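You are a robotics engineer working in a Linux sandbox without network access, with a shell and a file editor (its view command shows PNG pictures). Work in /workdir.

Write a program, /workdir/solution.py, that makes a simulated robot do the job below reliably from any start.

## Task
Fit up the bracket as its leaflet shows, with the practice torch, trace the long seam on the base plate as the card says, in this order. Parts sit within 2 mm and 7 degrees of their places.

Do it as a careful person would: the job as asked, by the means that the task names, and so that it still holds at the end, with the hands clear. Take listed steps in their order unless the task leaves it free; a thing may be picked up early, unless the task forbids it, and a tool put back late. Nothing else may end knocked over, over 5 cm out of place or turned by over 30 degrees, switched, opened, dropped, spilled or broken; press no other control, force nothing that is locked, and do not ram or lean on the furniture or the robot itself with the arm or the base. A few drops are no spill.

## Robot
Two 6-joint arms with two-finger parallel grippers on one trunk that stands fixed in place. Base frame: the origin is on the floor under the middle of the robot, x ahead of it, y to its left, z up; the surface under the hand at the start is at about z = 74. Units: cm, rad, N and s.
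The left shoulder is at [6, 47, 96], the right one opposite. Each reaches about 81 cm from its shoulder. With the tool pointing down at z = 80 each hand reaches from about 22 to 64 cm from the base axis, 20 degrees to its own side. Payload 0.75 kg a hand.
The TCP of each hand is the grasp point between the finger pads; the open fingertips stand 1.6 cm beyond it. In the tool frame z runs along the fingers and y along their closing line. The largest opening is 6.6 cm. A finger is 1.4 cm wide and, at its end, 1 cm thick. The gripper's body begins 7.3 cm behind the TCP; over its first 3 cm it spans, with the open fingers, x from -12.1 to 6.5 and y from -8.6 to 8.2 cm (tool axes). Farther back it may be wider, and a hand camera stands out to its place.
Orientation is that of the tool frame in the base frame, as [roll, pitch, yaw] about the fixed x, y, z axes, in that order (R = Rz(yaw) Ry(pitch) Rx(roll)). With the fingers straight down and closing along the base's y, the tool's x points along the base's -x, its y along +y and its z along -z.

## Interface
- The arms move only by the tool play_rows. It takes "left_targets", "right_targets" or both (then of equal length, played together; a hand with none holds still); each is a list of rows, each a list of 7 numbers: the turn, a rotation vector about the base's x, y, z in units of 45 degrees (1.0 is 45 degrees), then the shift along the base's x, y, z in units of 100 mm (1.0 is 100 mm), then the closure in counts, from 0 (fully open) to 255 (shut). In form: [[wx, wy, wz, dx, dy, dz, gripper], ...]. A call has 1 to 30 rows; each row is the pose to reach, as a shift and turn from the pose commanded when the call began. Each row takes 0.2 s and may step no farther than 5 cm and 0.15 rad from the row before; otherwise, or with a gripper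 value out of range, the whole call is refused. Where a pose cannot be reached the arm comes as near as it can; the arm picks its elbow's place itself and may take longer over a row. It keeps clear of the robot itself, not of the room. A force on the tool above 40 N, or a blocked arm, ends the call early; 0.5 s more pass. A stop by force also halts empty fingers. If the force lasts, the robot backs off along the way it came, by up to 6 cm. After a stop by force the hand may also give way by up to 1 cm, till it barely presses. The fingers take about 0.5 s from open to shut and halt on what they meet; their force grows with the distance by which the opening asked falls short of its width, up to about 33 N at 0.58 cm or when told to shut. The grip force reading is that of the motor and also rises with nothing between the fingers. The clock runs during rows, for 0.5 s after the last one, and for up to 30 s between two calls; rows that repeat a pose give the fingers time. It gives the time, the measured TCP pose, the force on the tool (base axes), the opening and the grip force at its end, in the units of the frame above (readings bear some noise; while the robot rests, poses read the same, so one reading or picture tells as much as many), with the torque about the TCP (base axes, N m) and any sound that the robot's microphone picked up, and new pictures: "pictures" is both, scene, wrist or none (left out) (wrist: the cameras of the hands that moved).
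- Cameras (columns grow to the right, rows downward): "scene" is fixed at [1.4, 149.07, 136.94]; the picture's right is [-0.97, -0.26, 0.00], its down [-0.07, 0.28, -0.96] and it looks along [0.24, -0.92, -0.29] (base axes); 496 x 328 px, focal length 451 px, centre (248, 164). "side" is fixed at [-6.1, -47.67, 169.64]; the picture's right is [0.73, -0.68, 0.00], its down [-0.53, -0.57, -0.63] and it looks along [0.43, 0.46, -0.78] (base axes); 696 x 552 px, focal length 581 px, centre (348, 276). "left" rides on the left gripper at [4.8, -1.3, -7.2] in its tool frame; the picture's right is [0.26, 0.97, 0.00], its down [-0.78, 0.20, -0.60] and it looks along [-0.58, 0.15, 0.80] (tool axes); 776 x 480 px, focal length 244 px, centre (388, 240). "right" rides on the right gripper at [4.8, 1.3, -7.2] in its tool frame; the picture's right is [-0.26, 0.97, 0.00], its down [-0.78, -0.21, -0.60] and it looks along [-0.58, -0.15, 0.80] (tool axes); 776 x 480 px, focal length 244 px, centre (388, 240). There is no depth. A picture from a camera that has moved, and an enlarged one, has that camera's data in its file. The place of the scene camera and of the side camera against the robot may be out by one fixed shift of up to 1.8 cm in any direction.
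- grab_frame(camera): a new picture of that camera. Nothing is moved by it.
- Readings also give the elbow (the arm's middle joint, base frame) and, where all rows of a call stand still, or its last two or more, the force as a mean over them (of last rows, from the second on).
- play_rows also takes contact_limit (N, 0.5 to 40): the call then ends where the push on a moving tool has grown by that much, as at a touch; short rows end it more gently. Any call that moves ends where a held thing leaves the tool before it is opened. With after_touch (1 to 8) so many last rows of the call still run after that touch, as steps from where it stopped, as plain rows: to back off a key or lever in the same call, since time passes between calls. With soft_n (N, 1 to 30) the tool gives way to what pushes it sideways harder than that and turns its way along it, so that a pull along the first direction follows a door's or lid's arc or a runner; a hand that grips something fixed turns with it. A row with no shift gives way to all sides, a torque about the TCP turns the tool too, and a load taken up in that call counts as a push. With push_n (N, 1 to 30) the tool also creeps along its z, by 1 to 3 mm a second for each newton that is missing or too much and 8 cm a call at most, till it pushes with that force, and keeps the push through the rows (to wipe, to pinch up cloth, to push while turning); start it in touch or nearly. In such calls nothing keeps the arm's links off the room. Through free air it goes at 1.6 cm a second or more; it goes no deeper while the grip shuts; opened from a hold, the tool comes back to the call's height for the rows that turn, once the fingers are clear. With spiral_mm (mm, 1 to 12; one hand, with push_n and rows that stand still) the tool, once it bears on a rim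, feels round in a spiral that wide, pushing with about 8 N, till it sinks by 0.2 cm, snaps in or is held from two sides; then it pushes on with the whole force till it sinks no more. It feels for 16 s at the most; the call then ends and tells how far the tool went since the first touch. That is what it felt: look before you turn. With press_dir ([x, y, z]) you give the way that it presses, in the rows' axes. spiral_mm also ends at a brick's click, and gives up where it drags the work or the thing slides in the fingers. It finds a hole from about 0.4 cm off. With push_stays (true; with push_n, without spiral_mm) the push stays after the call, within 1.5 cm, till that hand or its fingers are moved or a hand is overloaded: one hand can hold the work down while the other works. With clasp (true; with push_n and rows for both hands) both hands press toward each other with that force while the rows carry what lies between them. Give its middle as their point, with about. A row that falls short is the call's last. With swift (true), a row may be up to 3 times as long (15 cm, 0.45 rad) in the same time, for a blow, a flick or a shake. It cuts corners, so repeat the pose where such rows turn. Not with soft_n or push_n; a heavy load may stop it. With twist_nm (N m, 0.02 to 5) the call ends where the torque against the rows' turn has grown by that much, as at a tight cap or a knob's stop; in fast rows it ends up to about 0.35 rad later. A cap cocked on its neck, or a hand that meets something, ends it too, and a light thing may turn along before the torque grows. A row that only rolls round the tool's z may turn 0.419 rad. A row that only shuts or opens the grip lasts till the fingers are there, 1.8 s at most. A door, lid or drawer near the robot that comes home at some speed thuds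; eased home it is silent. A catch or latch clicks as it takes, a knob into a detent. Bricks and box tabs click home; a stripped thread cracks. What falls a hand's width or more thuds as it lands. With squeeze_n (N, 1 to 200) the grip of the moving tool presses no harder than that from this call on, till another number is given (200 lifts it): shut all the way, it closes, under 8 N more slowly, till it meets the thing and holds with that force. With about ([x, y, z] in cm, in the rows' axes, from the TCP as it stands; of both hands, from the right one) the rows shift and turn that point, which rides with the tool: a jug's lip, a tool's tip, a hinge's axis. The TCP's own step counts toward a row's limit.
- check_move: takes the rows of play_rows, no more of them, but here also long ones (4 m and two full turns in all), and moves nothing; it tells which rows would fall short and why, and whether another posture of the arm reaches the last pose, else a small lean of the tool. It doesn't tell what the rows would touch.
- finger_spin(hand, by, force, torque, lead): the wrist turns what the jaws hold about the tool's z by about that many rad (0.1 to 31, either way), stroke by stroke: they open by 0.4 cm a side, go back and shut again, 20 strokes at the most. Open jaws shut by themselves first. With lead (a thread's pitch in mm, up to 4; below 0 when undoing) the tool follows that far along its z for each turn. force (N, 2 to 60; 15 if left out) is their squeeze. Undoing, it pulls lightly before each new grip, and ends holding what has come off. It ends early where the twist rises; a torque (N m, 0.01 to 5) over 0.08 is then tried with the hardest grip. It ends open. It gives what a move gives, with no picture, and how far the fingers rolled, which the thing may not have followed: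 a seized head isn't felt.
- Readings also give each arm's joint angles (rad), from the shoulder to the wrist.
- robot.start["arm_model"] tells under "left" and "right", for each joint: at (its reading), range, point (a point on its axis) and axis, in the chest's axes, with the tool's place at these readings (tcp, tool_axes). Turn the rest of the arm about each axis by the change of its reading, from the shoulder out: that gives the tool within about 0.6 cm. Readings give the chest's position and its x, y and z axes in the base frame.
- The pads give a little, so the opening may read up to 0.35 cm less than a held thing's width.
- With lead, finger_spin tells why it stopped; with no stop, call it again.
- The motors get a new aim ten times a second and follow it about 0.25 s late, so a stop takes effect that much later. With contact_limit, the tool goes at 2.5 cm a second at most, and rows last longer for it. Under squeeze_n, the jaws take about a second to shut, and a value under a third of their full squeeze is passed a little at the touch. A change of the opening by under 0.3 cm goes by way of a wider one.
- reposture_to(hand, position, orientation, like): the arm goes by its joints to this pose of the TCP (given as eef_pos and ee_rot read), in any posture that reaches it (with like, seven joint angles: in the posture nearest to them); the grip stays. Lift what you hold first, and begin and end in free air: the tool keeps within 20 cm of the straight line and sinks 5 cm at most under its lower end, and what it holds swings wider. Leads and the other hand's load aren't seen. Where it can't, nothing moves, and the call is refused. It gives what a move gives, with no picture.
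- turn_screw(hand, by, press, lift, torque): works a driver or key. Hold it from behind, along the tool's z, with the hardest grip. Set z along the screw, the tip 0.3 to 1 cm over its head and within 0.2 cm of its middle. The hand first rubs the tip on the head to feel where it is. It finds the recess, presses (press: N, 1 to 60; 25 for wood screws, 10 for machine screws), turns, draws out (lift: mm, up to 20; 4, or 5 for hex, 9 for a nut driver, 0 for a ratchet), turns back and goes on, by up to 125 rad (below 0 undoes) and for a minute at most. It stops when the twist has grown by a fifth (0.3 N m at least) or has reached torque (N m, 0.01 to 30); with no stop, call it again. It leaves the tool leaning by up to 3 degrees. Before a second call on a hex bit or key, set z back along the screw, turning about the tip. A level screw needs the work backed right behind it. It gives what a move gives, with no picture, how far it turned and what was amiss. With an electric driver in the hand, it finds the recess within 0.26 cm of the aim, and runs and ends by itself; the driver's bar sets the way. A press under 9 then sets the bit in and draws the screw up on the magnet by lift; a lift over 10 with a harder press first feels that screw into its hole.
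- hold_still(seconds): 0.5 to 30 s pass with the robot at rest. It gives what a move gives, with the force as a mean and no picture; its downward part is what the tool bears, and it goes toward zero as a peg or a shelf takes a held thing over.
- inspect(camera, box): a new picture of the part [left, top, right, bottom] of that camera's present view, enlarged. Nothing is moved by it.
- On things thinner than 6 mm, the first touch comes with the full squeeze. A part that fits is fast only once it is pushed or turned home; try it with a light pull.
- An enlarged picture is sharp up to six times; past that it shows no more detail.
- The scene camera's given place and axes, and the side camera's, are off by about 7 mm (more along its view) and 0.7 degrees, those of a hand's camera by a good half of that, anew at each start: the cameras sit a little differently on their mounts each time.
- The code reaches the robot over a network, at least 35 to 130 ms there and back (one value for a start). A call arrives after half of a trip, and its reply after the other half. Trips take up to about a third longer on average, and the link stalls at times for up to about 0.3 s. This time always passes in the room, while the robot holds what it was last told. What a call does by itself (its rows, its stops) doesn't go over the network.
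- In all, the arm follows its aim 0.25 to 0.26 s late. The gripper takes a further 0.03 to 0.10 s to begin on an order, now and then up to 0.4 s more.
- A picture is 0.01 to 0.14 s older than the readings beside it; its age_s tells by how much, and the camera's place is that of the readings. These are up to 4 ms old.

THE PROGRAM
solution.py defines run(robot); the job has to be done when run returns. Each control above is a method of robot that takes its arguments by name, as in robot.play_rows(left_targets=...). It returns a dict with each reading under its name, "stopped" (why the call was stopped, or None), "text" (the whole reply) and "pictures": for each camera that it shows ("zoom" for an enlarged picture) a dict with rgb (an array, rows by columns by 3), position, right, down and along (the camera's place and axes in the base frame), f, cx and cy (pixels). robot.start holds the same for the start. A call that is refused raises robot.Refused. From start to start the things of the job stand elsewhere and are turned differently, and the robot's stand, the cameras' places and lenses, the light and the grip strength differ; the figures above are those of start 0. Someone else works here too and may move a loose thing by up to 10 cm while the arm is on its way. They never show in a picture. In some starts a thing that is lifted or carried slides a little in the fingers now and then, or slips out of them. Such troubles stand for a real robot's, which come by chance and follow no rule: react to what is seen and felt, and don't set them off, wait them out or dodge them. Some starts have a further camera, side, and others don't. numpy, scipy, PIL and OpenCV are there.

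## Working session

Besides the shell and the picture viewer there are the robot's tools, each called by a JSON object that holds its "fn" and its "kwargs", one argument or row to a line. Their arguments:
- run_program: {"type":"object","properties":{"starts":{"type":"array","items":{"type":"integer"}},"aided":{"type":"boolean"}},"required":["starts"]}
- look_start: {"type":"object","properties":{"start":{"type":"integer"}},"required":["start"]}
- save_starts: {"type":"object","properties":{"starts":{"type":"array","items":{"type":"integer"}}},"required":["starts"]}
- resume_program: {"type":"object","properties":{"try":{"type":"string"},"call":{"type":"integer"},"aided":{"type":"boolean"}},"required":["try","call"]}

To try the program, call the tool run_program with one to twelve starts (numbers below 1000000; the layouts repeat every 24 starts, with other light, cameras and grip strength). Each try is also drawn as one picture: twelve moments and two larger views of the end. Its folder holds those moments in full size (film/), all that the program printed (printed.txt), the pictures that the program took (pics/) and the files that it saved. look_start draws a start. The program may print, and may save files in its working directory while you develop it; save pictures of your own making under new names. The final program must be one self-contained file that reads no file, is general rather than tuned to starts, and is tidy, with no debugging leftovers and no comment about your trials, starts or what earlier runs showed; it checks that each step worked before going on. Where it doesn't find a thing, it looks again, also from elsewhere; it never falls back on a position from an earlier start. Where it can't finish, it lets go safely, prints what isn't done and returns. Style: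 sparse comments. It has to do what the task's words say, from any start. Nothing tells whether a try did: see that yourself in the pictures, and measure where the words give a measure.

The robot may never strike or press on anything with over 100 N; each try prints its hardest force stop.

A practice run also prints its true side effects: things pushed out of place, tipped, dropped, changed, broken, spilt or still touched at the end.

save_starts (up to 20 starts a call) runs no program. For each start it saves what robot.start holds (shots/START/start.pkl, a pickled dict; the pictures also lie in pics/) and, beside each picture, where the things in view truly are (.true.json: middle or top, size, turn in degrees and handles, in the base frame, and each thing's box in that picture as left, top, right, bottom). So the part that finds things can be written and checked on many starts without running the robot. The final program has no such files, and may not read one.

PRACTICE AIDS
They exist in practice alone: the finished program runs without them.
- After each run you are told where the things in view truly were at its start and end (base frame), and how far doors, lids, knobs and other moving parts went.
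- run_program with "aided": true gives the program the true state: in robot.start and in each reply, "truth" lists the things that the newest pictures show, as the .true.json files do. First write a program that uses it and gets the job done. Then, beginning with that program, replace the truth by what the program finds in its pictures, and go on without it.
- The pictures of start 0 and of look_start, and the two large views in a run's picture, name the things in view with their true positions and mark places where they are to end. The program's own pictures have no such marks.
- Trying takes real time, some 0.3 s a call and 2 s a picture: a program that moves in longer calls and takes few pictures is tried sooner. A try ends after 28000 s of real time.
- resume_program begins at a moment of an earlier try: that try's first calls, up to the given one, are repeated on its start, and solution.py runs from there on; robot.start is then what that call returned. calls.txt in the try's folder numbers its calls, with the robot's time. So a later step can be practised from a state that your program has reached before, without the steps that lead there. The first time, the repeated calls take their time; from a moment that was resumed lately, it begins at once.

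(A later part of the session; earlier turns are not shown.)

```bash
cd /workdir; cat ov.py; python3 ov.py 043_start138 388 395 0.8; cat src/e_vision.py
```

```text
import sys,glob
from tools import *
d=glob.glob(f'/workdir/runs/{sys.argv[1]}*')[0];lo,hi=int(sys.argv[2]),int(sys.argv[3])
fs=[f for f in sorted(glob.glob(d+'/o*.jpg')) if lo<=int(f.split('/')[-1][1:5])<=hi and (len(sys.argv)<6 or sys.argv[5] in f)]
ims=[cv2.imread(f)[...,::-1] for f in fs][:20]
cols=min(len(ims),2 if len(ims)<=4 else 3 if len(ims)<=9 else 4)
sheet(ims,cols,'/tmp/a.png',float(sys.argv[4]) if len(sys.argv)>4 else min(1,1800/776/cols));print(len(fs))
4


# ---------------------------------------------------------------- pictures

def ramp(x, lo, hi):
    return np.clip((x - lo) / (hi - lo), 0, 1)


def tint_of(rgb, tint):
    """How much each pixel looks like that paint, from 0 to 1."""
    r, g, b = np.moveaxis(np.log(rgb + 4.0), -1, 0)
    if tint == RED:
        return ramp(r - 2 * g + b, 0.2, 0.6) * ramp(r - g, 0.25, 0.5) * ramp(r, 3.2, 3.6)
    if tint == BLUE:
        return ramp(b - r, 0.05, 0.45) * ramp(b - g, 0.04, 0.16)
    if tint == TEAL:
        return ramp(g - r, 0.05, 0.45) * ramp(b - g, 0.25, 0.12)
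    if tint == COPPER:
        return ramp(r - g, 0.38, 0.6) * ramp(g - b, 0.2, 0.4)
    if tint == YELLOW:
        return ramp(g - b, 0.65, 1.1) * ramp(r - g, 0.5, 0.35)
    if tint == STEEL:
        return ramp(r - b, 0.48, 0.36) * ramp(r - b, -0.3, -0.2) * ramp(r - g, -0.2, -0.1)
    if tint == BLACK:
        return ramp(g, 4.7, 4.3) * ramp(abs(r - b), 0.4, 0.25)
    return ramp(r - b, 0.48, 0.34) * ramp(r - b, -0.05, 0.05) * ramp(g, 4.1, 4.5)


class Picture:
    def __init__(self, camera, data):
        self.camera, self.rgb, self.f = camera, data['rgb'], data['f']
        self.centre = np.array([data['cx'], data['cy']]) - 0.5
        self.size = np.array(self.rgb.shape[1::-1])
        axes = np.array([data['right'], data['down'], data['along']], float).T
        self.given = pose(data['position'], Rotation.from_matrix(axes).as_matrix())
        self.blurs = {}

    def blurred(self, scale):
        if scale not in self.blurs:
            self.blurs[scale] = cv2.GaussianBlur(self.rgb.astype('f4'), (0, 0), 0.6 * scale)
        return self.blurs[scale]

    def pixels(self, points):
        return points[..., :2] / np.maximum(points[..., 2:], 1e-3) * self.f + self.centre

    def rays(self, pixels):
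        return np.concatenate([(pixels - self.centre) / self.f, np.ones(np.shape(pixels)[:-1] + (1,))], -1)

    def shows(self, points, border=3):
        uv = self.pixels(points)
        return (points[..., 2] > 2) & ((uv > border) & (uv < self.size - border)).all(-1)


def hidden(points, shape, T, margin):
    """Which points (camera axes) lie behind the shape at T, grown by the margin."""
    back = inv(T)
    eye, ends = back[:3, 3], apply(back, points)
    result = np.zeros(len(points), bool)
    for planes in shape.planes:
        start = planes[:, :3] @ eye + planes[:, 3] - margin
        slope = (ends - eye) @ planes[:, :3].T
        t = -start / np.where(abs(slope) < 1e-9, 1e-9, slope)
        enter = np.where(slope < 0, t, 0).max(1)
        result |= np.maximum(enter, 0) < np.where(slope >= 0, t, 1).min(1).clip(max=1)
    return result


def edges_in_view(picture, shape, T, blockers, most=350):
    marks = shape.marks
    view = unit(inv(T)[:3, 3] - marks[:, :3])
    a, b = (marks[:, 6:9] * view).sum(1), (marks[:, 9:12] * view).sum(1)
    rim = (a > 0) != (b > 0)
    keep = np.where(marks[:, 12] > 0, rim, np.maximum(a, b) > 0.1) & picture.shows(apply(T, marks[:, :3]))
    marks = np.c_[marks, rim][keep]
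    length = norm(picture.pixels(apply(T, marks[:, :3] + marks[:, 3:6] * shape.pitch))
                  - picture.pixels(apply(T, marks[:, :3])), axis=1)
    spacing = max(3, length.sum() / most)
    marks = marks[np.diff(np.cumsum(np.r_[spacing / 2, length]) // spacing) > 0]
    for blocker in [(shape, T, -0.015)] + blockers:
        marks = marks[~hidden(apply(T, marks[:, :3]), *blocker)]
    return marks


def project_edges(picture, marks, T):
    """Pixels of edge points, the edges' outward normals, their depths, and how a twist moves them along those."""
    points = apply(T, marks[:, :3])
    uv = picture.pixels(points)
    along = unit(picture.pixels(points + 0.01 * marks[:, 3:6] @ T[:3, :3].T) - uv)
    across = along[:, ::-1] * [1, -1]
    pull = np.c_[across, -(across * points[:, :2]).sum(1) / points[:, 2]] * picture.f / points[:, 2:] @ T[:3, :3]
    side = np.where((pull * (marks[:, 6:9] + marks[:, 9:12])).sum(1) < 0, -1, 1)[:, None]
    return uv, across * side, points[:, 2], np.hstack([np.cross(marks[:, :3], pull), pull]) * side


def edge_peaks(picture, marks, uv, across, scale, reach):
    """How edge-like the picture is at steps across each edge, and the peaks' exact offsets."""
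    steps = np.arange(-reach - 2, reach + 3)
    along = across[:, ::-1] * [1, -1]
    profile = 0
    for k in (-2, -1, 0, 1, 2):
        at = (uv + along * k * (0.4 + 0.6 * scale))[:, None] + steps[:, None] * scale * across[:, None]
        profile = profile + cv2.remap(picture.blurred(scale), at.astype('f4'), None, cv2.INTER_LINEAR,
                                      borderMode=cv2.BORDER_REPLICATE) / 5
    rise = profile[:, 2:] - profile[:, :-2]
    height = norm(rise, axis=-1)
    contrast = norm(rise / (profile[:, 1:-1] + 30), axis=-1)
    strength = contrast ** 2 / (contrast ** 2 + 0.06 ** 2)
    for tint in np.unique(marks[:, 14]):
        rows = (marks[:, 14] == tint) & (marks[:, 15] > 0)
        if tint and rows.any():
            paint = cv2.blur(tint_of(profile[rows], tint), (3, 1))
            paint = np.pad(paint, ((0, 0), (2, 2)), 'edge')
            drop = ramp(paint[:, :-6] - paint[:, 6:], 0, 0.6)
            strength[rows] *= 0.35 + 0.65 * drop if tint in (RED, TEAL, BLUE) else 0.7 + 0.3 * drop
    before, mid, after = height[:, :-2], height[:, 1:-1], height[:, 2:]
    peak = (mid >= before) & (mid > after)
    exact = (before - after) / np.minimum(2 * (before + after - 2 * mid), -1e-6)
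    return strength[:, 1:-1] * peak, (steps[2:-2] + exact * peak) * scale


def spread_of(peaks, width):
    radius = int(2.5 * width) + 1
    padded = np.pad(peaks, ((0, 0), (radius, radius)))
    return np.max([padded[:, radius + k:padded.shape[1] - radius + k] * np.exp(-0.5 * (k / width) ** 2)
                   for k in range(-radius, radius + 1)], 0)


def best_twist(peaks, slopes, mean, cov, rng, count=1200):
    """Annealed search, within the prior, for the twists that lay most edge points on edges."""
    values, vectors = np.linalg.eigh(cov)
    root = vectors * np.sqrt(values.clip(1e-14))
    values, vectors = np.linalg.eigh((slopes @ root).T @ (slopes @ root) / len(slopes))
    values, root = values[-12:].clip(1e-9), root @ vectors[:, -12:]
    gains, offset = (slopes @ root).astype('f4'), (slopes @ mean).astype('f4')
    reach, rows = peaks.shape[1] // 2, np.arange(len(peaks))
    crowd = rng.normal(size=(count * 3, len(values))) * 1.2
    for width in (4, 4, 3, 3, 2.2, 1.6, 1.2, 0.9):
        table = np.pad(spread_of(peaks, width), ((0, 0), (1, 1)), constant_values=0.1)
        table -= 0.6 * cv2.blur(table, (int(width) * 8 + 9, 1))
        at = np.rint(crowd.astype('f4') @ gains.T + offset).astype(int).clip(-reach - 1, reach + 1) + reach + 1
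        score = table[rows, at].mean(1) - 0.004 * (crowd ** 2).sum(1)
        elite = crowd[np.argsort(-score)[:40]]
        jitter = rng.normal(size=(count, len(values))) * np.minimum(0.4, 0.35 * width / np.sqrt(values))
        crowd = np.vstack([elite, elite[rng.integers(40, size=count)] + jitter])
    return mean + root @ elite[0]


def fit(belief, picture, shapes, blockers, rng):
    """Lay the shapes' edges on the picture. Gives the share of each that lies on edges, and the filter's update."""
    eye = picture.camera + ' camera'
    step = np.zeros(len(belief.P))
    window, update, shares = None, None, {}
    for _ in range(7):
        views = {name: belief.relative(name, eye, step) for name in shapes}
        screens = blockers(step)
        seen = {name: edges_in_view(picture, shapes[name], T, [b for n, b in screens if n != name])
                for name, (T, _) in views.items()}
        seen = {name: marks for name, marks in seen.items() if len(marks) >= 10}
        if not seen:
            return {}, None
        parts = [project_edges(picture, marks, views[name][0]) for name, marks in seen.items()]
        marks, H = np.vstack(list(seen.values())), np.vstack([views[name][1] for name in seen])
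        uv, across, depth = (np.concatenate([part[k] for part in parts]) for k in range(3))
        slopes = block_diag(*[part[3] for part in parts])
        counts = [len(m) for m in seen.values()]
        cov = H @ belief.P @ H.T
        if window is None:
            window = 3 * np.percentile(np.sqrt(((slopes @ cov) * slopes).sum(1)), 85) + 3
        scale = int(np.clip(np.ceil(window / 30), 1, 8))
        peaks, offsets = edge_peaks(picture, marks, uv, across, scale, int(min(window / scale, 45)) + 3)
        twist = np.zeros(len(H))
        if window > 5:
            mean = -H @ step
            if update is not None:
                near = slopes.T @ slopes / len(marks) * len(seen) / (window / 3) ** 2
                mean, cov = twist, np.linalg.solve(np.eye(len(H)) + cov @ near, cov)
            some = slice(None, None, len(marks) // 400 + 1)
            twist = best_twist(peaks[some], slopes[some] / scale, mean, (cov + cov.T) / 2, rng)
        noise = np.hypot(0.4 * scale, marks[:, 13] * picture.f / depth)
        independent = np.repeat([min(0.3, 20 / count) for count in counts], counts)
        rows = np.arange(len(marks))
        for slack in (2.5, 2, 1.5, 1.5):
            width = slack * np.maximum(noise, 0.7 * scale)
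            votes = peaks * np.exp(-0.5 * ((offsets - (slopes @ twist)[:, None]) / width[:, None]) ** 2)
            best = votes.argmax(1)
            weight = votes[rows, best] * independent / noise ** 2
            info = slopes.T @ (slopes * weight[:, None])
            total = belief.gain(H, info) @ (slopes.T @ (weight * offsets[rows, best]) + info @ H @ step)
            twist = H @ (total - step)
        step, update = total, (total, H, info)
        shares = {name: (v.mean(), len(v)) for name, v in zip(seen, np.split(votes.max(1), np.cumsum(counts)))}
        moved = abs(slopes @ twist).mean()
        if window <= 5 and moved < 0.3:
            break
        window = max(4 * scale, 0.25 * moved)
    return shares, update


def smoothed(image, width):
    return cv2.GaussianBlur(image.astype('f4'), (0, 0), width)


class Clues:
    """Maps of a picture's edges and paints, for a quick test of many poses."""

    def __init__(self, picture, eye, free, unexplained):
        light = np.log(picture.blurred(1) + 12)
        slope = (cv2.Sobel(light, -1, 1, 0) + 1j * cv2.Sobel(light, -1, 0, 1)) / 8
        edges = (slope ** 2).sum(-1) / (smoothed((abs(slope) ** 2).sum(-1), 1.5) + 0.03 ** 2) * free * unexplained
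        self.picture, self.eye, self.free, self.edges = picture, eye, free, np.dstack([edges.real, edges.imag, free])
        self.tint = functools.cache(lambda tint: tint_of(picture.blurred(1), tint))

    def blur(self, places, step):
        return max(0.5 * step * self.picture.f / norm(places[:, :3, 3].mean(0) - self.eye[:3, 3]), 1.2)

    def sample(self, image, points):
        """Values at points (N, 3, M) in the camera's axes."""
        at = points[:, :2] * (np.float32(self.picture.f) / points[:, 2:].clip(1)) + self.picture.centre.astype('f4')[:, None]
        return np.concatenate([cv2.remap(image, *np.ascontiguousarray(part.swapaxes(0, 1)), cv2.INTER_LINEAR)
                               for part in np.array_split(at, len(at) // 30000 + 1)])

    def painted(self, shape, places, step):
        """How well the picture's paints suit the shape at each place; what it does not show counts a little."""
        T, result = (inv(self.eye) @ places)[:, :3].astype('f4'), 1
        for tint, points in shape.paints.items():
            likeness = self.tint(tint) if tint > 0 else 1 - self.tint(-tint)
            image = smoothed((likeness - 0.4) * self.free, self.blur(places, step) / 2)
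            result = result * (0.46 + 0.9 * self.sample(image, T @ np.c_[points, np.ones(len(points))].T.astype('f4')).mean(1))
        return result ** len(shape.paints) ** -0.5

    def edged(self, shape, places, step, rng):
        """The same for its edges."""
        blur, count = self.blur(places, step), int(110 / (1.1 - shape.marks[:, 12].mean()))
        edges = smoothed(self.edges, blur) * np.float32([0.5 + 0.6 * blur, 0.5 + 0.6 * blur, 1])
        marks = shape.marks[((np.arange(count) + rng.uniform(size=count)) * len(shape.marks) / count).astype(int)].astype('f4')
        scores = []
        for part in np.array_split(inv(self.eye) @ places, len(places) // 500 + 1):
            eyes, R = inv(part)[:, :3, 3].astype('f4'), part[:, :3, :3].reshape(-1, 3).astype('f4')
            a, b = (eyes @ n.T > (n * marks[:, :3]).sum(1) for n in (marks[:, 6:9], marks[:, 9:12]))
            p, d = ((R @ v.T).reshape(len(part), 3, -1) for v in (marks[:, :3], marks[:, 3:6]))
            p += part[:, :3, 3:].astype('f4')
            u, v = (d[:, k] - p[:, k] * d[:, 2] / p[:, 2].clip(1) for k in (0, 1))
            found, length = self.sample(edges, p), np.sqrt(u * u + v * v) + 1e-6
            along = (found[..., 0] * (v * v - u * u) - 2 * found[..., 1] * u * v) / length ** 2 + 0.25 * (1 - found[..., 2])
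            length *= (a != b) + 0.4 * (a & b & (marks[:, 12] == 0)).astype('f4')
            scores.append((along.clip(-0.2, 1) * length).sum(1) / (length.sum(1) + 1))
        return np.concatenate(scores)


def distinct(places, merits, points, apart, most):
    """The best of the places, in order, each with one of the points well away from where those before have it."""
    points, chosen, merits = apply(places, points), [], merits.copy()
    while len(chosen) < most and merits.max() > 0:
        chosen.append(merits.argmax())
        merits[norm(points - points[chosen[-1]], axis=-1).max(1) < apart] = 0
    return np.array(chosen, int)


def search(views, kind, places, step, rng):
    """Climb from the likeliest of many places. Gives unlike poses and their merits, the best first."""
    shape, loose = SHAPES[kind], kind not in FIXTURES
    size = norm(np.ptp(shape.corners, axis=0))
    points = np.array([[0, 0, -2], [0, 0, 2.4]]) if kind == 'pin' else np.eye(3) * size / 2
    jitter = np.array([loose * 1.5 / size, loose * 1.5 / size, 2 / size, 1, 1, loose * (len(views) > 1)]) * step / 2
    if not len(places):
        return np.eye(4)[None], np.zeros(1)
    paint = np.mean([view.painted(shape, places, step) for view in views], 0)
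    places = places[np.argsort(-paint)[:min(40000, (paint > 0.6 * paint.max()).sum())]]

    def merits(tries, step):
        return np.mean([view.edged(shape, tries, step, rng) * view.painted(shape, tries, step) for view in views], 0) + 0.2

    merit = merits(places, step)
    for most, shrink in ((150, 1), (100, 0.8), (60, 0.6), (40, 0.45), (30, 0.35), (20, 0.25), (20, 0.2)):
        top = np.argsort(-merit)[:3000]
        places = places[top][distinct(places[top], merit[top], points, step, most)]
        twists = rng.normal(size=(len(places), 40, 6)) * jitter * shrink * (np.arange(40) > 0)[:, None]
        tries = pose(places[:, None, :3, 3] + twists[..., 3:], rot(twists[..., :3]) @ places[:, None, :3, :3])
        merit = merits(tries.reshape(-1, 4, 4), step * shrink).reshape(tries.shape[:2])
        places, merit = tries[np.arange(len(tries)), merit.argmax(1)], merit.max(1)
    best = distinct(places, merit, points, 2 * step, 20)
    return places[best], merit[best] - 0.2
```

View /tmp/a.png

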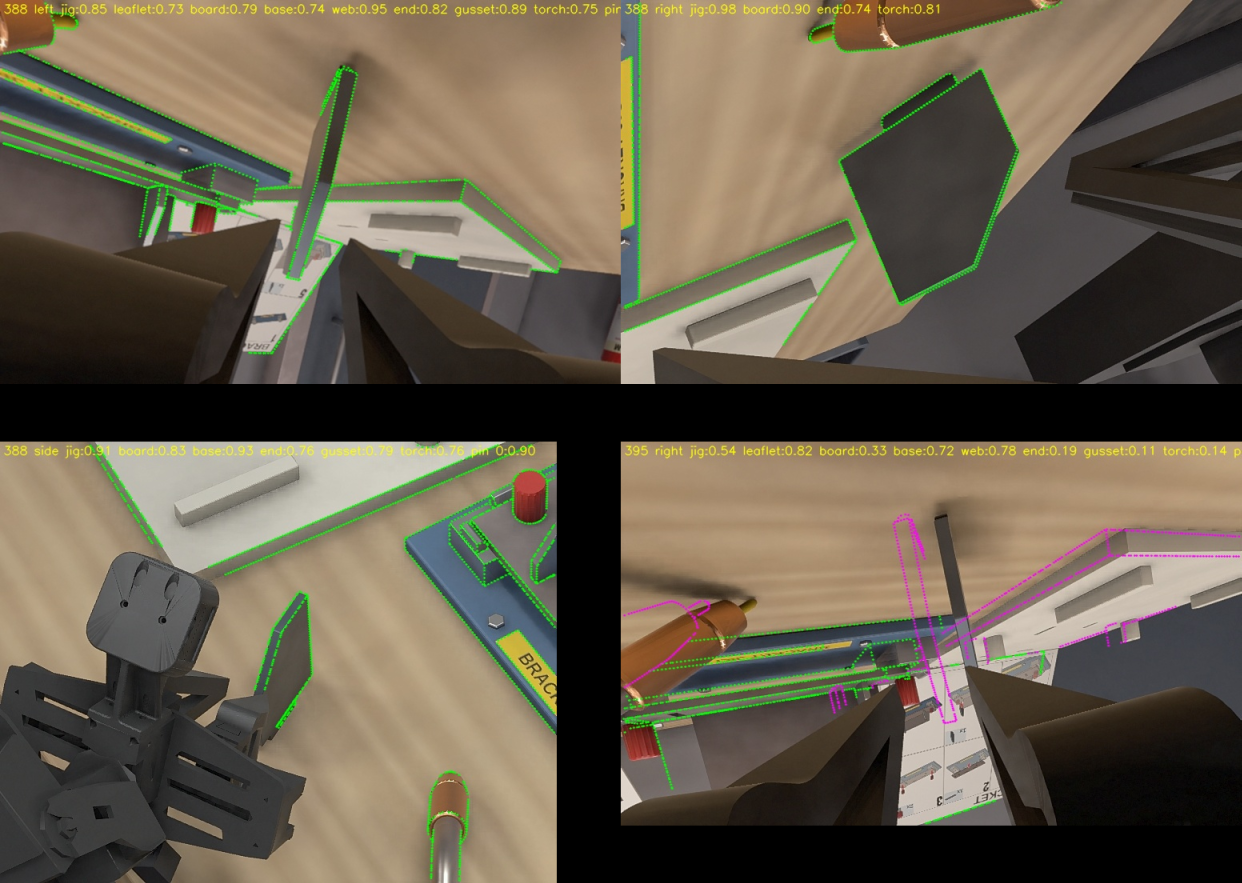

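```bash
cd /workdir; cat src/h_eyes.py src/d_belief.py; sed -n 1,110p src/g_rig.py
```

```text
# ---------------------------------------------------------------- looking

class Eyes(Rig):
    def __init__(self, robot):
        super().__init__(robot)
        pictures = robot.start['pictures']
        self.lenses = {camera: Picture(camera, pictures[camera]) for camera in HANDS + ('side', 'scene') if camera in pictures}
        for camera, lens in self.lenses.items():
            if camera in HANDS:
                self.belief.put(camera + ' camera', camera, inv(self.arms[camera].pose) @ lens.given, 0.005, 0.35)
            else:
                self.belief.put(camera + ' camera', None, lens.given, 0.009, 0.9)

    def box_round(self, camera, point, span, eye=None):
        """The part of a camera's view that shows about that many cm round a point, or None."""
        lens = self.lenses[camera]
        local = apply(inv(self.where(camera + ' camera') if eye is None else eye), point)
        if not lens.shows(local, 8):
            return None
        half = lens.size / 2 * np.clip(span * lens.f / local[2] / lens.size[1], 1 / 6, 1)
        middle = np.clip(lens.pixels(local), half, lens.size - half)
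        return [int(v) for v in np.r_[middle - half, middle + half]]

    def picture(self, camera, box=None):
        if box is None or box[2] - box[0] > 0.9 * self.lenses[camera].size[0]:
            return Picture(camera, self.robot.grab_frame(camera=camera)['pictures'][camera])
        return Picture(camera, self.robot.inspect(camera=camera, box=box)['pictures']['zoom'])

    def screens(self, camera, step=None):
        """All that may hide something from a camera: name, and shape, pose and margin."""
        def seen(name):
            return self.belief.relative(name, camera + ' camera', step)[0]
        found = [(name, (shape_of(name), seen(name), -0.015)) for name in self.things]
        for hand, arm in self.arms.items():
            margin = 0.12 if hand == camera else 0.25
            found += [(f'{hand} finger {k}', (FINGERS[k][1], seen(f'{hand} finger {k}'), margin)) for k in (-1, 1)]
            if hand != camera:
                found += [(hand, (PALM[hand], seen(hand), 0.2))]
                found += [(hand, (LIMB, seen(None) @ T, 0)) for T in limbs(hand, arm.q)]
        return found

    def observe(self, picture, names, least=0.5):
        """Fit the named things to a picture, leaving out those that it does not bear out. Gives their shares."""
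        shapes = {name: FINGERS[int(name.split()[-1])][0] if 'finger' in name else shape_of(name) for name in names}
        found = {}
        while shapes:
            shares, update = fit(self.belief, picture, shapes, lambda step: self.screens(picture.camera, step), self.rng)
            found.update({name: share for name, (share, _) in shares.items()})
            if not shares:
                break
            worst = min(shares, key=shares.get)
            if found[worst] >= least:
                self.belief.accept(*update)
                break
            del shapes[worst]
        return found

    def hunt(self, frame, starts, pictures, names, bar, enough=0.8):
        """Fit the pictures from each of these starts for a frame. Keeps and gives the best fit, if it passes the bar."""
        before = self.belief.saved()
        best = bar, None, before
        for start in starts:
            self.belief.local[frame] = start
            found = [self.observe(picture, names).get(names[0], 0) for picture in pictures]
            if sum(found) > best[0]:
                best = sum(found), found, self.belief.saved()
            self.belief.restore(before)
            if best[0] > enough * len(pictures):
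                break
        self.belief.restore(best[2])
        return best[1]

    def close_ups(self, cameras, points, border):
        span = np.ptp(points, axis=0).max() + 2 * border
        boxes = {camera: self.box_round(camera, points.mean(0), span) for camera in cameras if camera in self.lenses}
        return [self.picture(camera, box) for camera, box in boxes.items() if box]

    def take_in(self, picture):
        """Fit all that is known to a picture. Where a hand's camera has lost its bearings, hunt for them."""
        hand, found = picture.camera, self.observe(picture, self.things)
        outside = {name: share for name, share in found.items() if self.belief.parent[name] != hand and kind_of(name) != 'pin'}
        if hand in HANDS and max(outside.values(), default=1) < 0.55:
            span = self.belief.span[hand]
            twists = self.rng.multivariate_normal(np.zeros(6), 2 * self.belief.P[span, span], 8, check_valid='ignore')
            for name in sorted(outside, key=outside.get)[:-3:-1]:
                if self.hunt(hand, self.where(hand) @ nudge(twists), [picture], [name], 0.7):
                    found = self.observe(picture, self.things)
                    break
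        if max(found.values(), default=0) > 0.7:
            self.shown.update(found)
        return found

    def clues(self, picture, skip=None):
        """What a picture shows besides the robot and the things that are known."""
        eye = self.where(picture.camera + ' camera')
        columns, rows = (np.arange(2, size, 5) for size in picture.size)
        rays = picture.rays(grid(rows, columns)[:, ::-1])
        points = rays * ((eye[2, 3] - TABLE - 4.5) / np.maximum(-rays @ eye[2, :3], 0.05))[:, None]
        free, unexplained = np.ones(len(points), bool), np.ones(picture.size[::-1], 'u1')
        for name, (shape, T, margin) in self.screens(picture.camera):
            if name != skip:
                free[free] = ~hidden(points[free], shape, T, margin)
            if name != skip and name in self.things:
                for u, v in picture.pixels(apply(T, edges_in_view(picture, shape, T, [], 1500)[:, :3])):
                    cv2.circle(unexplained, (round(u), round(v)), 2, 0, -1)
        free = cv2.resize(free.reshape(len(rows), -1).astype('f4'), picture.size.tolist())
        return Clues(picture, eye, free, unexplained)

    def look(self, camera):
        return self.take_in(self.picture(camera))

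    def calibrate(self, hand):
        """Find how the hand's camera sits, by the fingers' edges."""
        for picture in [self.picture(hand)] + self.close_ups([hand], apply(self.where(hand), [-EZ]), 3):
            self.observe(picture, [f'{hand} finger {k}' for k in (-1, 1)])


# ---------------------------------------------------------------- what is known, and how well

class Belief:
    """A Kalman filter over a tree of frames. Each frame's error is a twist in its own axes."""

    def __init__(self):
        self.parent, self.local, self.span, self.values = {}, {}, {}, {}
        self.P = np.zeros((0, 0))

    def saved(self):
        return copy.deepcopy(vars(self))

    def restore(self, state):
        vars(self).update(copy.deepcopy(state))

    def claim(self, name, size):
        if name not in self.span:
            self.span[name] = slice(len(self.P), len(self.P) + size)
            self.P = np.pad(self.P, (0, size))
        span = self.span[name]
        self.P[span] = self.P[:, span] = 0
        return span

    def put(self, name, parent, T, turn, shift):
        """Start a frame afresh; its spreads are given along the parent's axes."""
        self.claim(name, 6)
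        self.parent[name], self.local[name] = parent, T
        self.loosen(name, turn, shift, pose(R=T[:3, :3].T))

    def fix(self, name, parent, T):
        self.parent[name], self.local[name] = parent, T

    def unknowns(self, name, size):
        span = self.claim(name, size)
        self.P[span, span], self.values[name] = np.eye(size), np.zeros(size)

    def rewrite(self, name, J):
        """The frame's error becomes J times the present errors."""
        span, rows = self.span[name], J @ self.P
        self.P[span], self.P[:, span] = rows, rows.T
        self.P[span, span] = rows @ J.T

    def attach(self, name, parent):
        T, J = self.relative(name, parent)
        self.rewrite(name, J)
        self.fix(name, parent, T)

    def loosen(self, name, turn, shift, about=np.eye(4)):
        A = adjoint(about) * np.r_[np.broadcast_to(turn, 3), np.broadcast_to(shift, 3)]
        self.P[self.span[name], self.span[name]] += A @ A.T

    def frame(self, name, step=None):
        """The pose of a frame, and the base-frame twist that each error gives it."""
        if name is None:
            return np.eye(4), np.zeros((6, len(self.P)))
        T, J = self.frame(self.parent[name], step)
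        T = T @ self.local[name]
        if name in self.span:
            if step is not None:
                T = T @ nudge(step[self.span[name]])
            J[:, self.span[name]] += adjoint(T)
        return T, J

    def where(self, name, seen_from=None):
        return inv(self.frame(seen_from)[0]) @ self.frame(name)[0]

    def relative(self, name, seen_from, step=None):
        (A, JA), (B, JB) = self.frame(seen_from, step), self.frame(name, step)
        return inv(A) @ B, adjoint(inv(B)) @ (JB - JA)

    def gain(self, H, info):
        PH = self.P @ H.T
        return PH @ np.linalg.solve(np.eye(len(H)) + info @ H @ PH, np.eye(len(H)))

    def accept(self, step, H, info):
        self.P -= self.gain(H, info) @ info @ H @ self.P
        self.P = (self.P + self.P.T) / 2
        for name, span in self.span.items():
            if name in self.values:
                self.values[name] += step[span]
            else:
                self.local[name] = self.local[name] @ nudge(step[span])

    def measure(self, H, miss, spread):
        info = np.diag(np.broadcast_to(spread, len(H)) ** -2.0)
        self.accept(self.gain(H, info) @ info @ miss, H, info)


# ---------------------------------------------------------------- moving the arms

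class Arm:
    """One arm's readings, and the lead that its commands need over its sticking joints."""

    def __init__(self, hand, reply):
        self.hand, self.closure, self.bias, self.sure = hand, 0, np.zeros(6), False
        self.read(reply)
        self.aim = self.q

    def read(self, reply):
        self.pose = pose(reply[self.hand + '_eef_pos'], Rotation.from_euler('xyz', reply[self.hand + '_ee_rot']).as_matrix())
        self.q, self.angles = joints_for(self.hand, self.pose), reply[self.hand + '_joint angles']
        if np.isnan(self.q).any():
            self.q = np.delete(self.angles, 2) * ([-1, 1, 1, -1, 1, -1] if self.hand == 'left' else 1)
        self.width = reply[self.hand + '_width']
        self.force = np.array(reply[self.hand + '_contact_force'])

    def aims_for(self, path, rest, weight):
        """Joint commands, a row each, for a path. At rest they lie amid the friction, where the joints do not creep."""
        path = np.vstack([[self.q] * 3, path] + [path[-1]] * 3 * rest)
        recent = (path[3:] - path[:-3]) / 3 + path[3:] - path[2:-1]
        aims = [self.aim]
        for aim in path[3:] + joint_lag(self.hand, path[3:], np.tanh(recent / 0.0005), weight) + self.bias:
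            shift, turn = gap(*tool_at(self.hand, [aim, aims[-1]]))
            aims.extend(np.linspace(aims[-1], aim, int(max(shift / 4.5, turn / 0.12)) + 2)[1:])
        return np.array(aims[1:])

    def stopped_on(self, aims, why):
        """Work out where a stop left the command."""
        if "row's line" in why:
            row = int(why.split(' row ')[1].split()[0])
            self.aim = np.vstack([self.aim, aims])[row - 1:row + 1].mean(0)
        else:
            self.aim, self.sure = self.q, False


def error_slopes(hand, q):
    return tool_error(hand, q, np.eye(ERROR_SPREADS.size)).T


class Rig:
    def __init__(self, robot):
        self.robot, self.belief, self.rng = robot, Belief(), np.random.default_rng(0)
        self.arms = {hand: Arm(hand, robot.start) for hand in HANDS}
        self.things, self.last_seen, self.hints, self.heard = [], {}, {}, []
        self.shown, self.queried = {}, set()
        self.where = self.belief.where
        for hand, arm in self.arms.items():
            self.belief.unknowns(hand + ' errors', ERROR_SPREADS.size)
            self.belief.put(hand, None, arm.pose, *WOBBLE)
            self.belief.rewrite(hand, self.error_map(hand, 1, error_slopes(hand, arm.q)))
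            for q in USUAL_POSTURES * ([-1, 1, 1, -1, 1, -1] if hand == 'left' else 1):
                self.belief.measure(self.error_map(hand, 0, error_slopes(hand, q))[3:], np.zeros(3), 0.8)
        self.take_readings(robot.start)

    def error_map(self, hand, keep, F):
        J = np.zeros((6, len(self.belief.P)))
        J[:, self.belief.span[hand]], J[:, self.belief.span[hand + ' errors']] = keep * np.eye(6), F
        return J

    def take_readings(self, reply):
        self.heard += [line for line in reply['text'].splitlines() if line.startswith('heard')]
        for hand, arm in self.arms.items():
            before, wobble = arm.q, self.wobble(hand)
            arm.read(reply)
            keep = self.likeness(before, arm.q) if (before != arm.q).any() else np.ones(6)
            F, F_before = error_slopes(hand, arm.q), error_slopes(hand, before)
            self.belief.fix(hand, None, arm.pose @ nudge(F @ self.belief.values[hand + ' errors'] + keep * wobble))
            self.belief.rewrite(hand, self.error_map(hand, keep, F - keep[:, None] * F_before))
            self.belief.loosen(hand, *np.sqrt(1 - keep[2:4] ** 2) * WOBBLE)
            for k in (-1, 1):
                self.belief.fix(f'{hand} finger {k}', hand, pose(EY * k * arm.width / 2))

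    @staticmethod
    def likeness(a, b):
        return np.exp(-norm(a - b, axis=-1)[..., None] / 0.8) * np.repeat([0.88, 0.99], 3)

    def wobble(self, hand):
        """What is known of the tool's error here, beyond what its parameters tell."""
        arm = self.arms[hand]
        return twist_of(inv(arm.pose) @ self.where(hand)) - tool_error(hand, arm.q, self.belief.values[hand + ' errors'])

    def error_at(self, hand, q):
        wobble = self.likeness(q, self.arms[hand].q) * self.wobble(hand)
        return nudge(tool_error(hand, q, self.belief.values[hand + ' errors']) + wobble)

    def true_pose(self, hand, q):
        return tool_at(hand, q) @ self.error_at(hand, q)

    def joints(self, hand, T, rounds=2):
        """The readings at which the tool truly is at these poses."""
        shape, T = T.shape[:-2], T.reshape(-1, 4, 4)
        q = joints_for(hand, T @ inv(self.error_at(hand, self.arms[hand].q)))
        for _ in range(rounds):
            ok = leeway(q) > -0.3
            q[ok] = joints_for(hand, T[ok] @ inv(self.error_at(hand, q[ok])))
        return q.reshape(shape + (6,))

    def held(self, hand):
        return next((name for name in self.things if self.belief.parent[name] == hand), None)

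    def forget(self, name):
        """Count a thing as missing, and remember where it was last."""
        self.things.remove(name)
        self.queried.discard(name)
        self.shown.pop(name, None)
        middle = apply(self.where(name), shape_of(name).corners.mean(0))
```

```bash
cd /workdir; ./tr.sh 043_start138 386 396; cat dv.py; cat src/c_arm.py
```

```text
[388] see left x1.7 jig:0.85/0.06 leaflet:0.73/0.08 board:0.79/0.03 base:0.74/0.05 web:0.95/0.05 end:0.82/0.12 gusset:0.89/0.05 torch:0.75/0.08 pin 0:0.90/0.04
[388] see right x4.1 jig:0.98/0.01 board:0.90/0.01 end:0.74/0.07 torch:0.81/0.02
[388] see side x6.0 jig:0.91/0.00 board:0.83/0.00 base:0.93/0.00 end:0.76/0.01 gusset:0.79/0.00 torch:0.76/0.00 pin 0:0.90/0.00
[388] plan end 3.0 pick right w0.5 c1.3 z[ 0.87  0.   -0.5 ] p[-1.14  0.    4.71]
[389] grip right 2.1 -> 2.11 F[-0.2  0.1 -0.1]
[391] travel left [ 33.06  38.78 110.45] tilt 21 q[-0.25 -0.45  1.9   0.    1.35  0.  ]
[394] travel right [35.41 10.03 81.16] tilt 60 q[ 1.28  0.88  1.37 -1.58  0.67  1.99]
[395] see right x1.9 jig:0.54/0.37 leaflet:0.82/0.90 board:0.33/0.32 base:0.72/0.39 web:0.78/0.42 end:0.19/0.11 gusset:0.11/0.38 torch:0.14/0.11 pin 0:0.06/0.38
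[395] TROUBLE Lost('the end is not where it was')
[396] grip left 6.6 -> 6.6 F[-0.2 -0.8  0.1]
import glob,os
from tools import *
np.set_printoptions(precision=2,suppress=True,linewidth=170)
def source(upto='z'): return ''.join(open(f).read() for f in sorted(glob.glob('/workdir/src/[a-w]_*.py')) if os.path.basename(f)[0]<=upto)
for _f in sorted(glob.glob('/workdir/src/[a-w]_*.py')): exec(compile(open(_f).read(),_f,'exec'))
def draw(picture,items,blockers=[],im=None):
    im=picture.rgb.copy() if im is None else im
    for shape,T,col in items:
        m=edges_in_view(picture,shape,T,[b for b in blockers if b[1] is not T],1500)
        for u in picture.pixels(apply(T,m[:,:3])): cv2.circle(im,tuple(int(round(a*16)) for a in u),10,col,-1,cv2.LINE_AA,4)
    return im
def readT(r,h): return pose(r[h+'_eef_pos'],Rotation.from_euler('xyz',r[h+'_ee_rot']).as_matrix())
def readq(r,h): return joints_for(h,readT(r,h))
class Fake: Refused=RuntimeError
def restore(run,call,cls=None):
    d=glob.glob(f'/workdir/runs/{run}*'.replace('$*',''))[0];L=pickle.load(open(d+'/log.pkl','rb'));S=pickle.load(open(d+'/states.pkl','rb'))
    f=Fake();f.start=dict(L[0][2]);f.start['pictures']={k:{**v,'rgb':cv2.imdecode(v['rgb'],1)} for k,v in f.start['pictures'].items()}
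    r=(cls or globals().get('Job') or Hands)(f);s=S[max(k for k in S if k<=call)]
    r.belief.__dict__.update(s['belief']);r.belief.P=r.belief.P.astype(float);r.things=s['things']
    for h in HANDS: r.arms[h].__dict__.update(s['arms'][h])
    r.__dict__.update(s.get('rest',{}));r.placed={n:Seat(*v) for n,v in r.placed.items()}
    r.log=L
    return r
def logged_picture(r,call):
    n,kw,rep=r.log[call];v=list(rep['pictures'].values())[0]
    return Picture(kw['camera'],{**v,'rgb':cv2.imdecode(v['rgb'],1)})


# ---------------------------------------------------------------- the arms

SHOULDER = {'left': np.array([6, 47, 96.0]), 'right': np.array([6, -47, 96.0])}
LINKS = np.array([[0, 0, 0], [5.95, 0, 30], [0, 0, 20], [0, 0, 10], [0, 0, 10.47], [0, 0, 9.51]])
AXES = (2, 1, 1, 2, 1, 2)
LOW = np.array([-2.0, -1.2, 0.42, -2.8, 0.12, -3.0])
HIGH = np.array([2.0, 1.2, 2.9, 2.8, 2.15, 3.0])
MASSES = np.array([0, 0.8, 0.32, 0.41, 0.12, 0.7])
FRICTION = np.array([0.0028, 0.007, 0.0015, 0.003, 0.0025, 0.003])
FRICTION_PER_LOAD = np.array([0, 0.0018, 0.0014, 0, 0, 0])
SAG = np.array([0, 0.0033, 0.0021, 0.011, 0, 0])
SAG_PER_LOAD = np.array([0, 0.0058, 0.0025, 0.016, 0.016, 0])
MOST_LIFT = 10.8
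FINGERTIPS = 1.5 * EZ
WOBBLE = np.array([0.004, 0.08])
# Spreads of the joints' offsets, of their give under load, and of twists of the arm's stand and of the hand.
ERROR_SPREADS = np.array([[0.02, 0.007, 0.007, 0.05, 0.035, 0.055], [0, 0.0006, 0.0006, 0.003, 0.003, 0.003],
                          [0.007, 0.007, 0.005, 1.3, 1.3, 0.4], [0.005, 0.005, 0.005, 0.12, 0.08, 0.12]])
USUAL_POSTURES = np.array([[0.6, 0.7, 1.1, 0, 1.3, 0.6], [0.7, 0.1, 1.7, 0, 1.3, 0.7]])


def other(hand):
    return HANDS[hand == 'left']


def spin(axis, angles):
    R = np.zeros(np.shape(angles) + (3, 3))
    i, j = (axis + 1) % 3, (axis + 2) % 3
    R[..., axis, axis] = 1
    R[..., i, i] = R[..., j, j] = np.cos(angles)
    R[..., j, i] = np.sin(angles)
    R[..., i, j] = -np.sin(angles)
    return R


def chain(hand, q):
    """For joint angles (..., 6): the tool's pose, and each joint's place and axis."""
    q = np.asarray(q, float)
    R, p = np.eye(3), np.broadcast_to(SHOULDER[hand], q.shape[:-1] + (3,))
    places, axes = [], []
    for j, axis in enumerate(AXES):
        R = R @ spin(axis, q[..., j])
        places.append(p)
        axes.append(R[..., axis])
        p = p + R @ LINKS[j]
    return pose(p, R), np.stack(places, -2), np.stack(axes, -2)


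def tool_at(hand, q):
    return chain(hand, q)[0]


def joints_for(hand, T):
    """Joint angles for tool poses (..., 4, 4); NaN where the arm is too short."""
    upper, fore, crook = norm(LINKS[1]), 30.0, np.arctan2(LINKS[1, 0], LINKS[1, 2])
    w = T[..., :3, 3] - T[..., :3, 2] * LINKS[4:, 2].sum() - SHOULDER[hand]
    cos = ((w ** 2).sum(-1) - upper ** 2 - fore ** 2) / (2 * upper * fore)
    bend = np.arccos(np.where(abs(cos) <= 1, cos, np.nan))
    waist = np.arctan2(w[..., 1], w[..., 0])
    lean = np.arctan2(norm(w[..., :2], axis=-1), w[..., 2]) - np.arctan2(fore * np.sin(bend), upper + fore * cos)
    M = np.swapaxes(spin(2, waist) @ spin(1, lean + bend), -1, -2) @ T[..., :3, :3]
    return np.stack([waist, lean - crook, bend + crook, np.arctan2(M[..., 1, 2], M[..., 0, 2]),
                     np.arccos(np.clip(M[..., 2, 2], -1, 1)), np.arctan2(M[..., 2, 1], -M[..., 2, 0])], -1)


def leeway(q):
    """How far the joints stay from their limits and from the stretched postures; below 0 out of reach."""
    return np.nan_to_num(np.minimum(q - LOW, HIGH - q).min(-1), nan=-1)


def gravity(T, places, axes):
    """The torque (N m) that the arm's weight puts on each joint."""
    centres = np.concatenate([(places[..., 1:, :] + places[..., :-1, :]) / 2, apply(T, [[-1.2, 0, -9.5]])], -2)
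    beyond = np.triu(np.ones((6, 6))) * MASSES
    moments = beyond @ centres - beyond.sum(1)[:, None] * places
    return (axes * np.cross(moments, -0.0981 * EZ)).sum(-1)


def tool_error(hand, q, errors):
    """The twist from the tool as read to the true tool, for error parameters (..., 24) of unit spread."""
    T, places, axes = chain(hand, q)
    offset, give, stand, mount = np.moveaxis(errors.reshape(errors.shape[:-1] + (4, 6)) * ERROR_SPREADS, -2, 0)
    slip = offset + give * (gravity(T, places, axes) - [0, 7, 3.3, 0, 0, 0])
    turn = (slip[..., None] * axes).sum(-2) + stand[..., :3]
    shift = (slip[..., None] * np.cross(axes, T[..., None, :3, 3] - places)).sum(-2) + stand[..., 3:]
    own = np.stack([turn, shift], -2) @ T[..., :3, :3]
    return own.reshape(own.shape[:-2] + (6,)) + mount


def burdens(hand, q, weight):
    """The torques of the arm's own weight, and of a weight in its hand."""
    T, places, axes = chain(hand, q)
    return gravity(T, places, axes), weight / 100 * (axes * np.cross(EZ, T[..., None, :3, 3] - places)).sum(-1)


def shoulder_load(hand, q, weight):
    return sum(burdens(hand, q, weight))[..., 1]


def joint_lag(hand, q, way, weight):
    """How far the command leads a joint that comes to rest after turning that way."""
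    own, load = burdens(hand, q, weight)
    return way * (FRICTION + FRICTION_PER_LOAD * abs(own + load)) - SAG * own - SAG_PER_LOAD * load


def jacobian(hand, q, point):
    """How the joints turn the tool and shift that point of it."""
    T, places, axes = chain(hand, q)
    return np.c_[axes, np.cross(axes, apply(T, point) - places)].T


def sparing(hand, start, path, weight, point):
    """The path, with the tool pitching about a point instead wherever the shoulder would have to lift too much."""
    path, before, angles = path.copy(), start[1], np.linspace(-0.4, 0.4, 321)
    for q in path:
        if q[1] < before and shoulder_load(hand, q, weight) > MOST_LIFT + 0.3:
            T, _, axes = chain(hand, q)
            options = joints_for(hand, T @ pose(point) @ spun(axes[1] @ T[:3, :3], angles) @ pose(-point))
            cost = abs(options - q).max(1) + 40 * (before - options[:, 1]).clip(0)
            q[:] = options[np.where(leeway(options) > -0.1, cost, np.inf).argmin()] if leeway(q) > -0.1 else q
        before = q[1]
    return path
```

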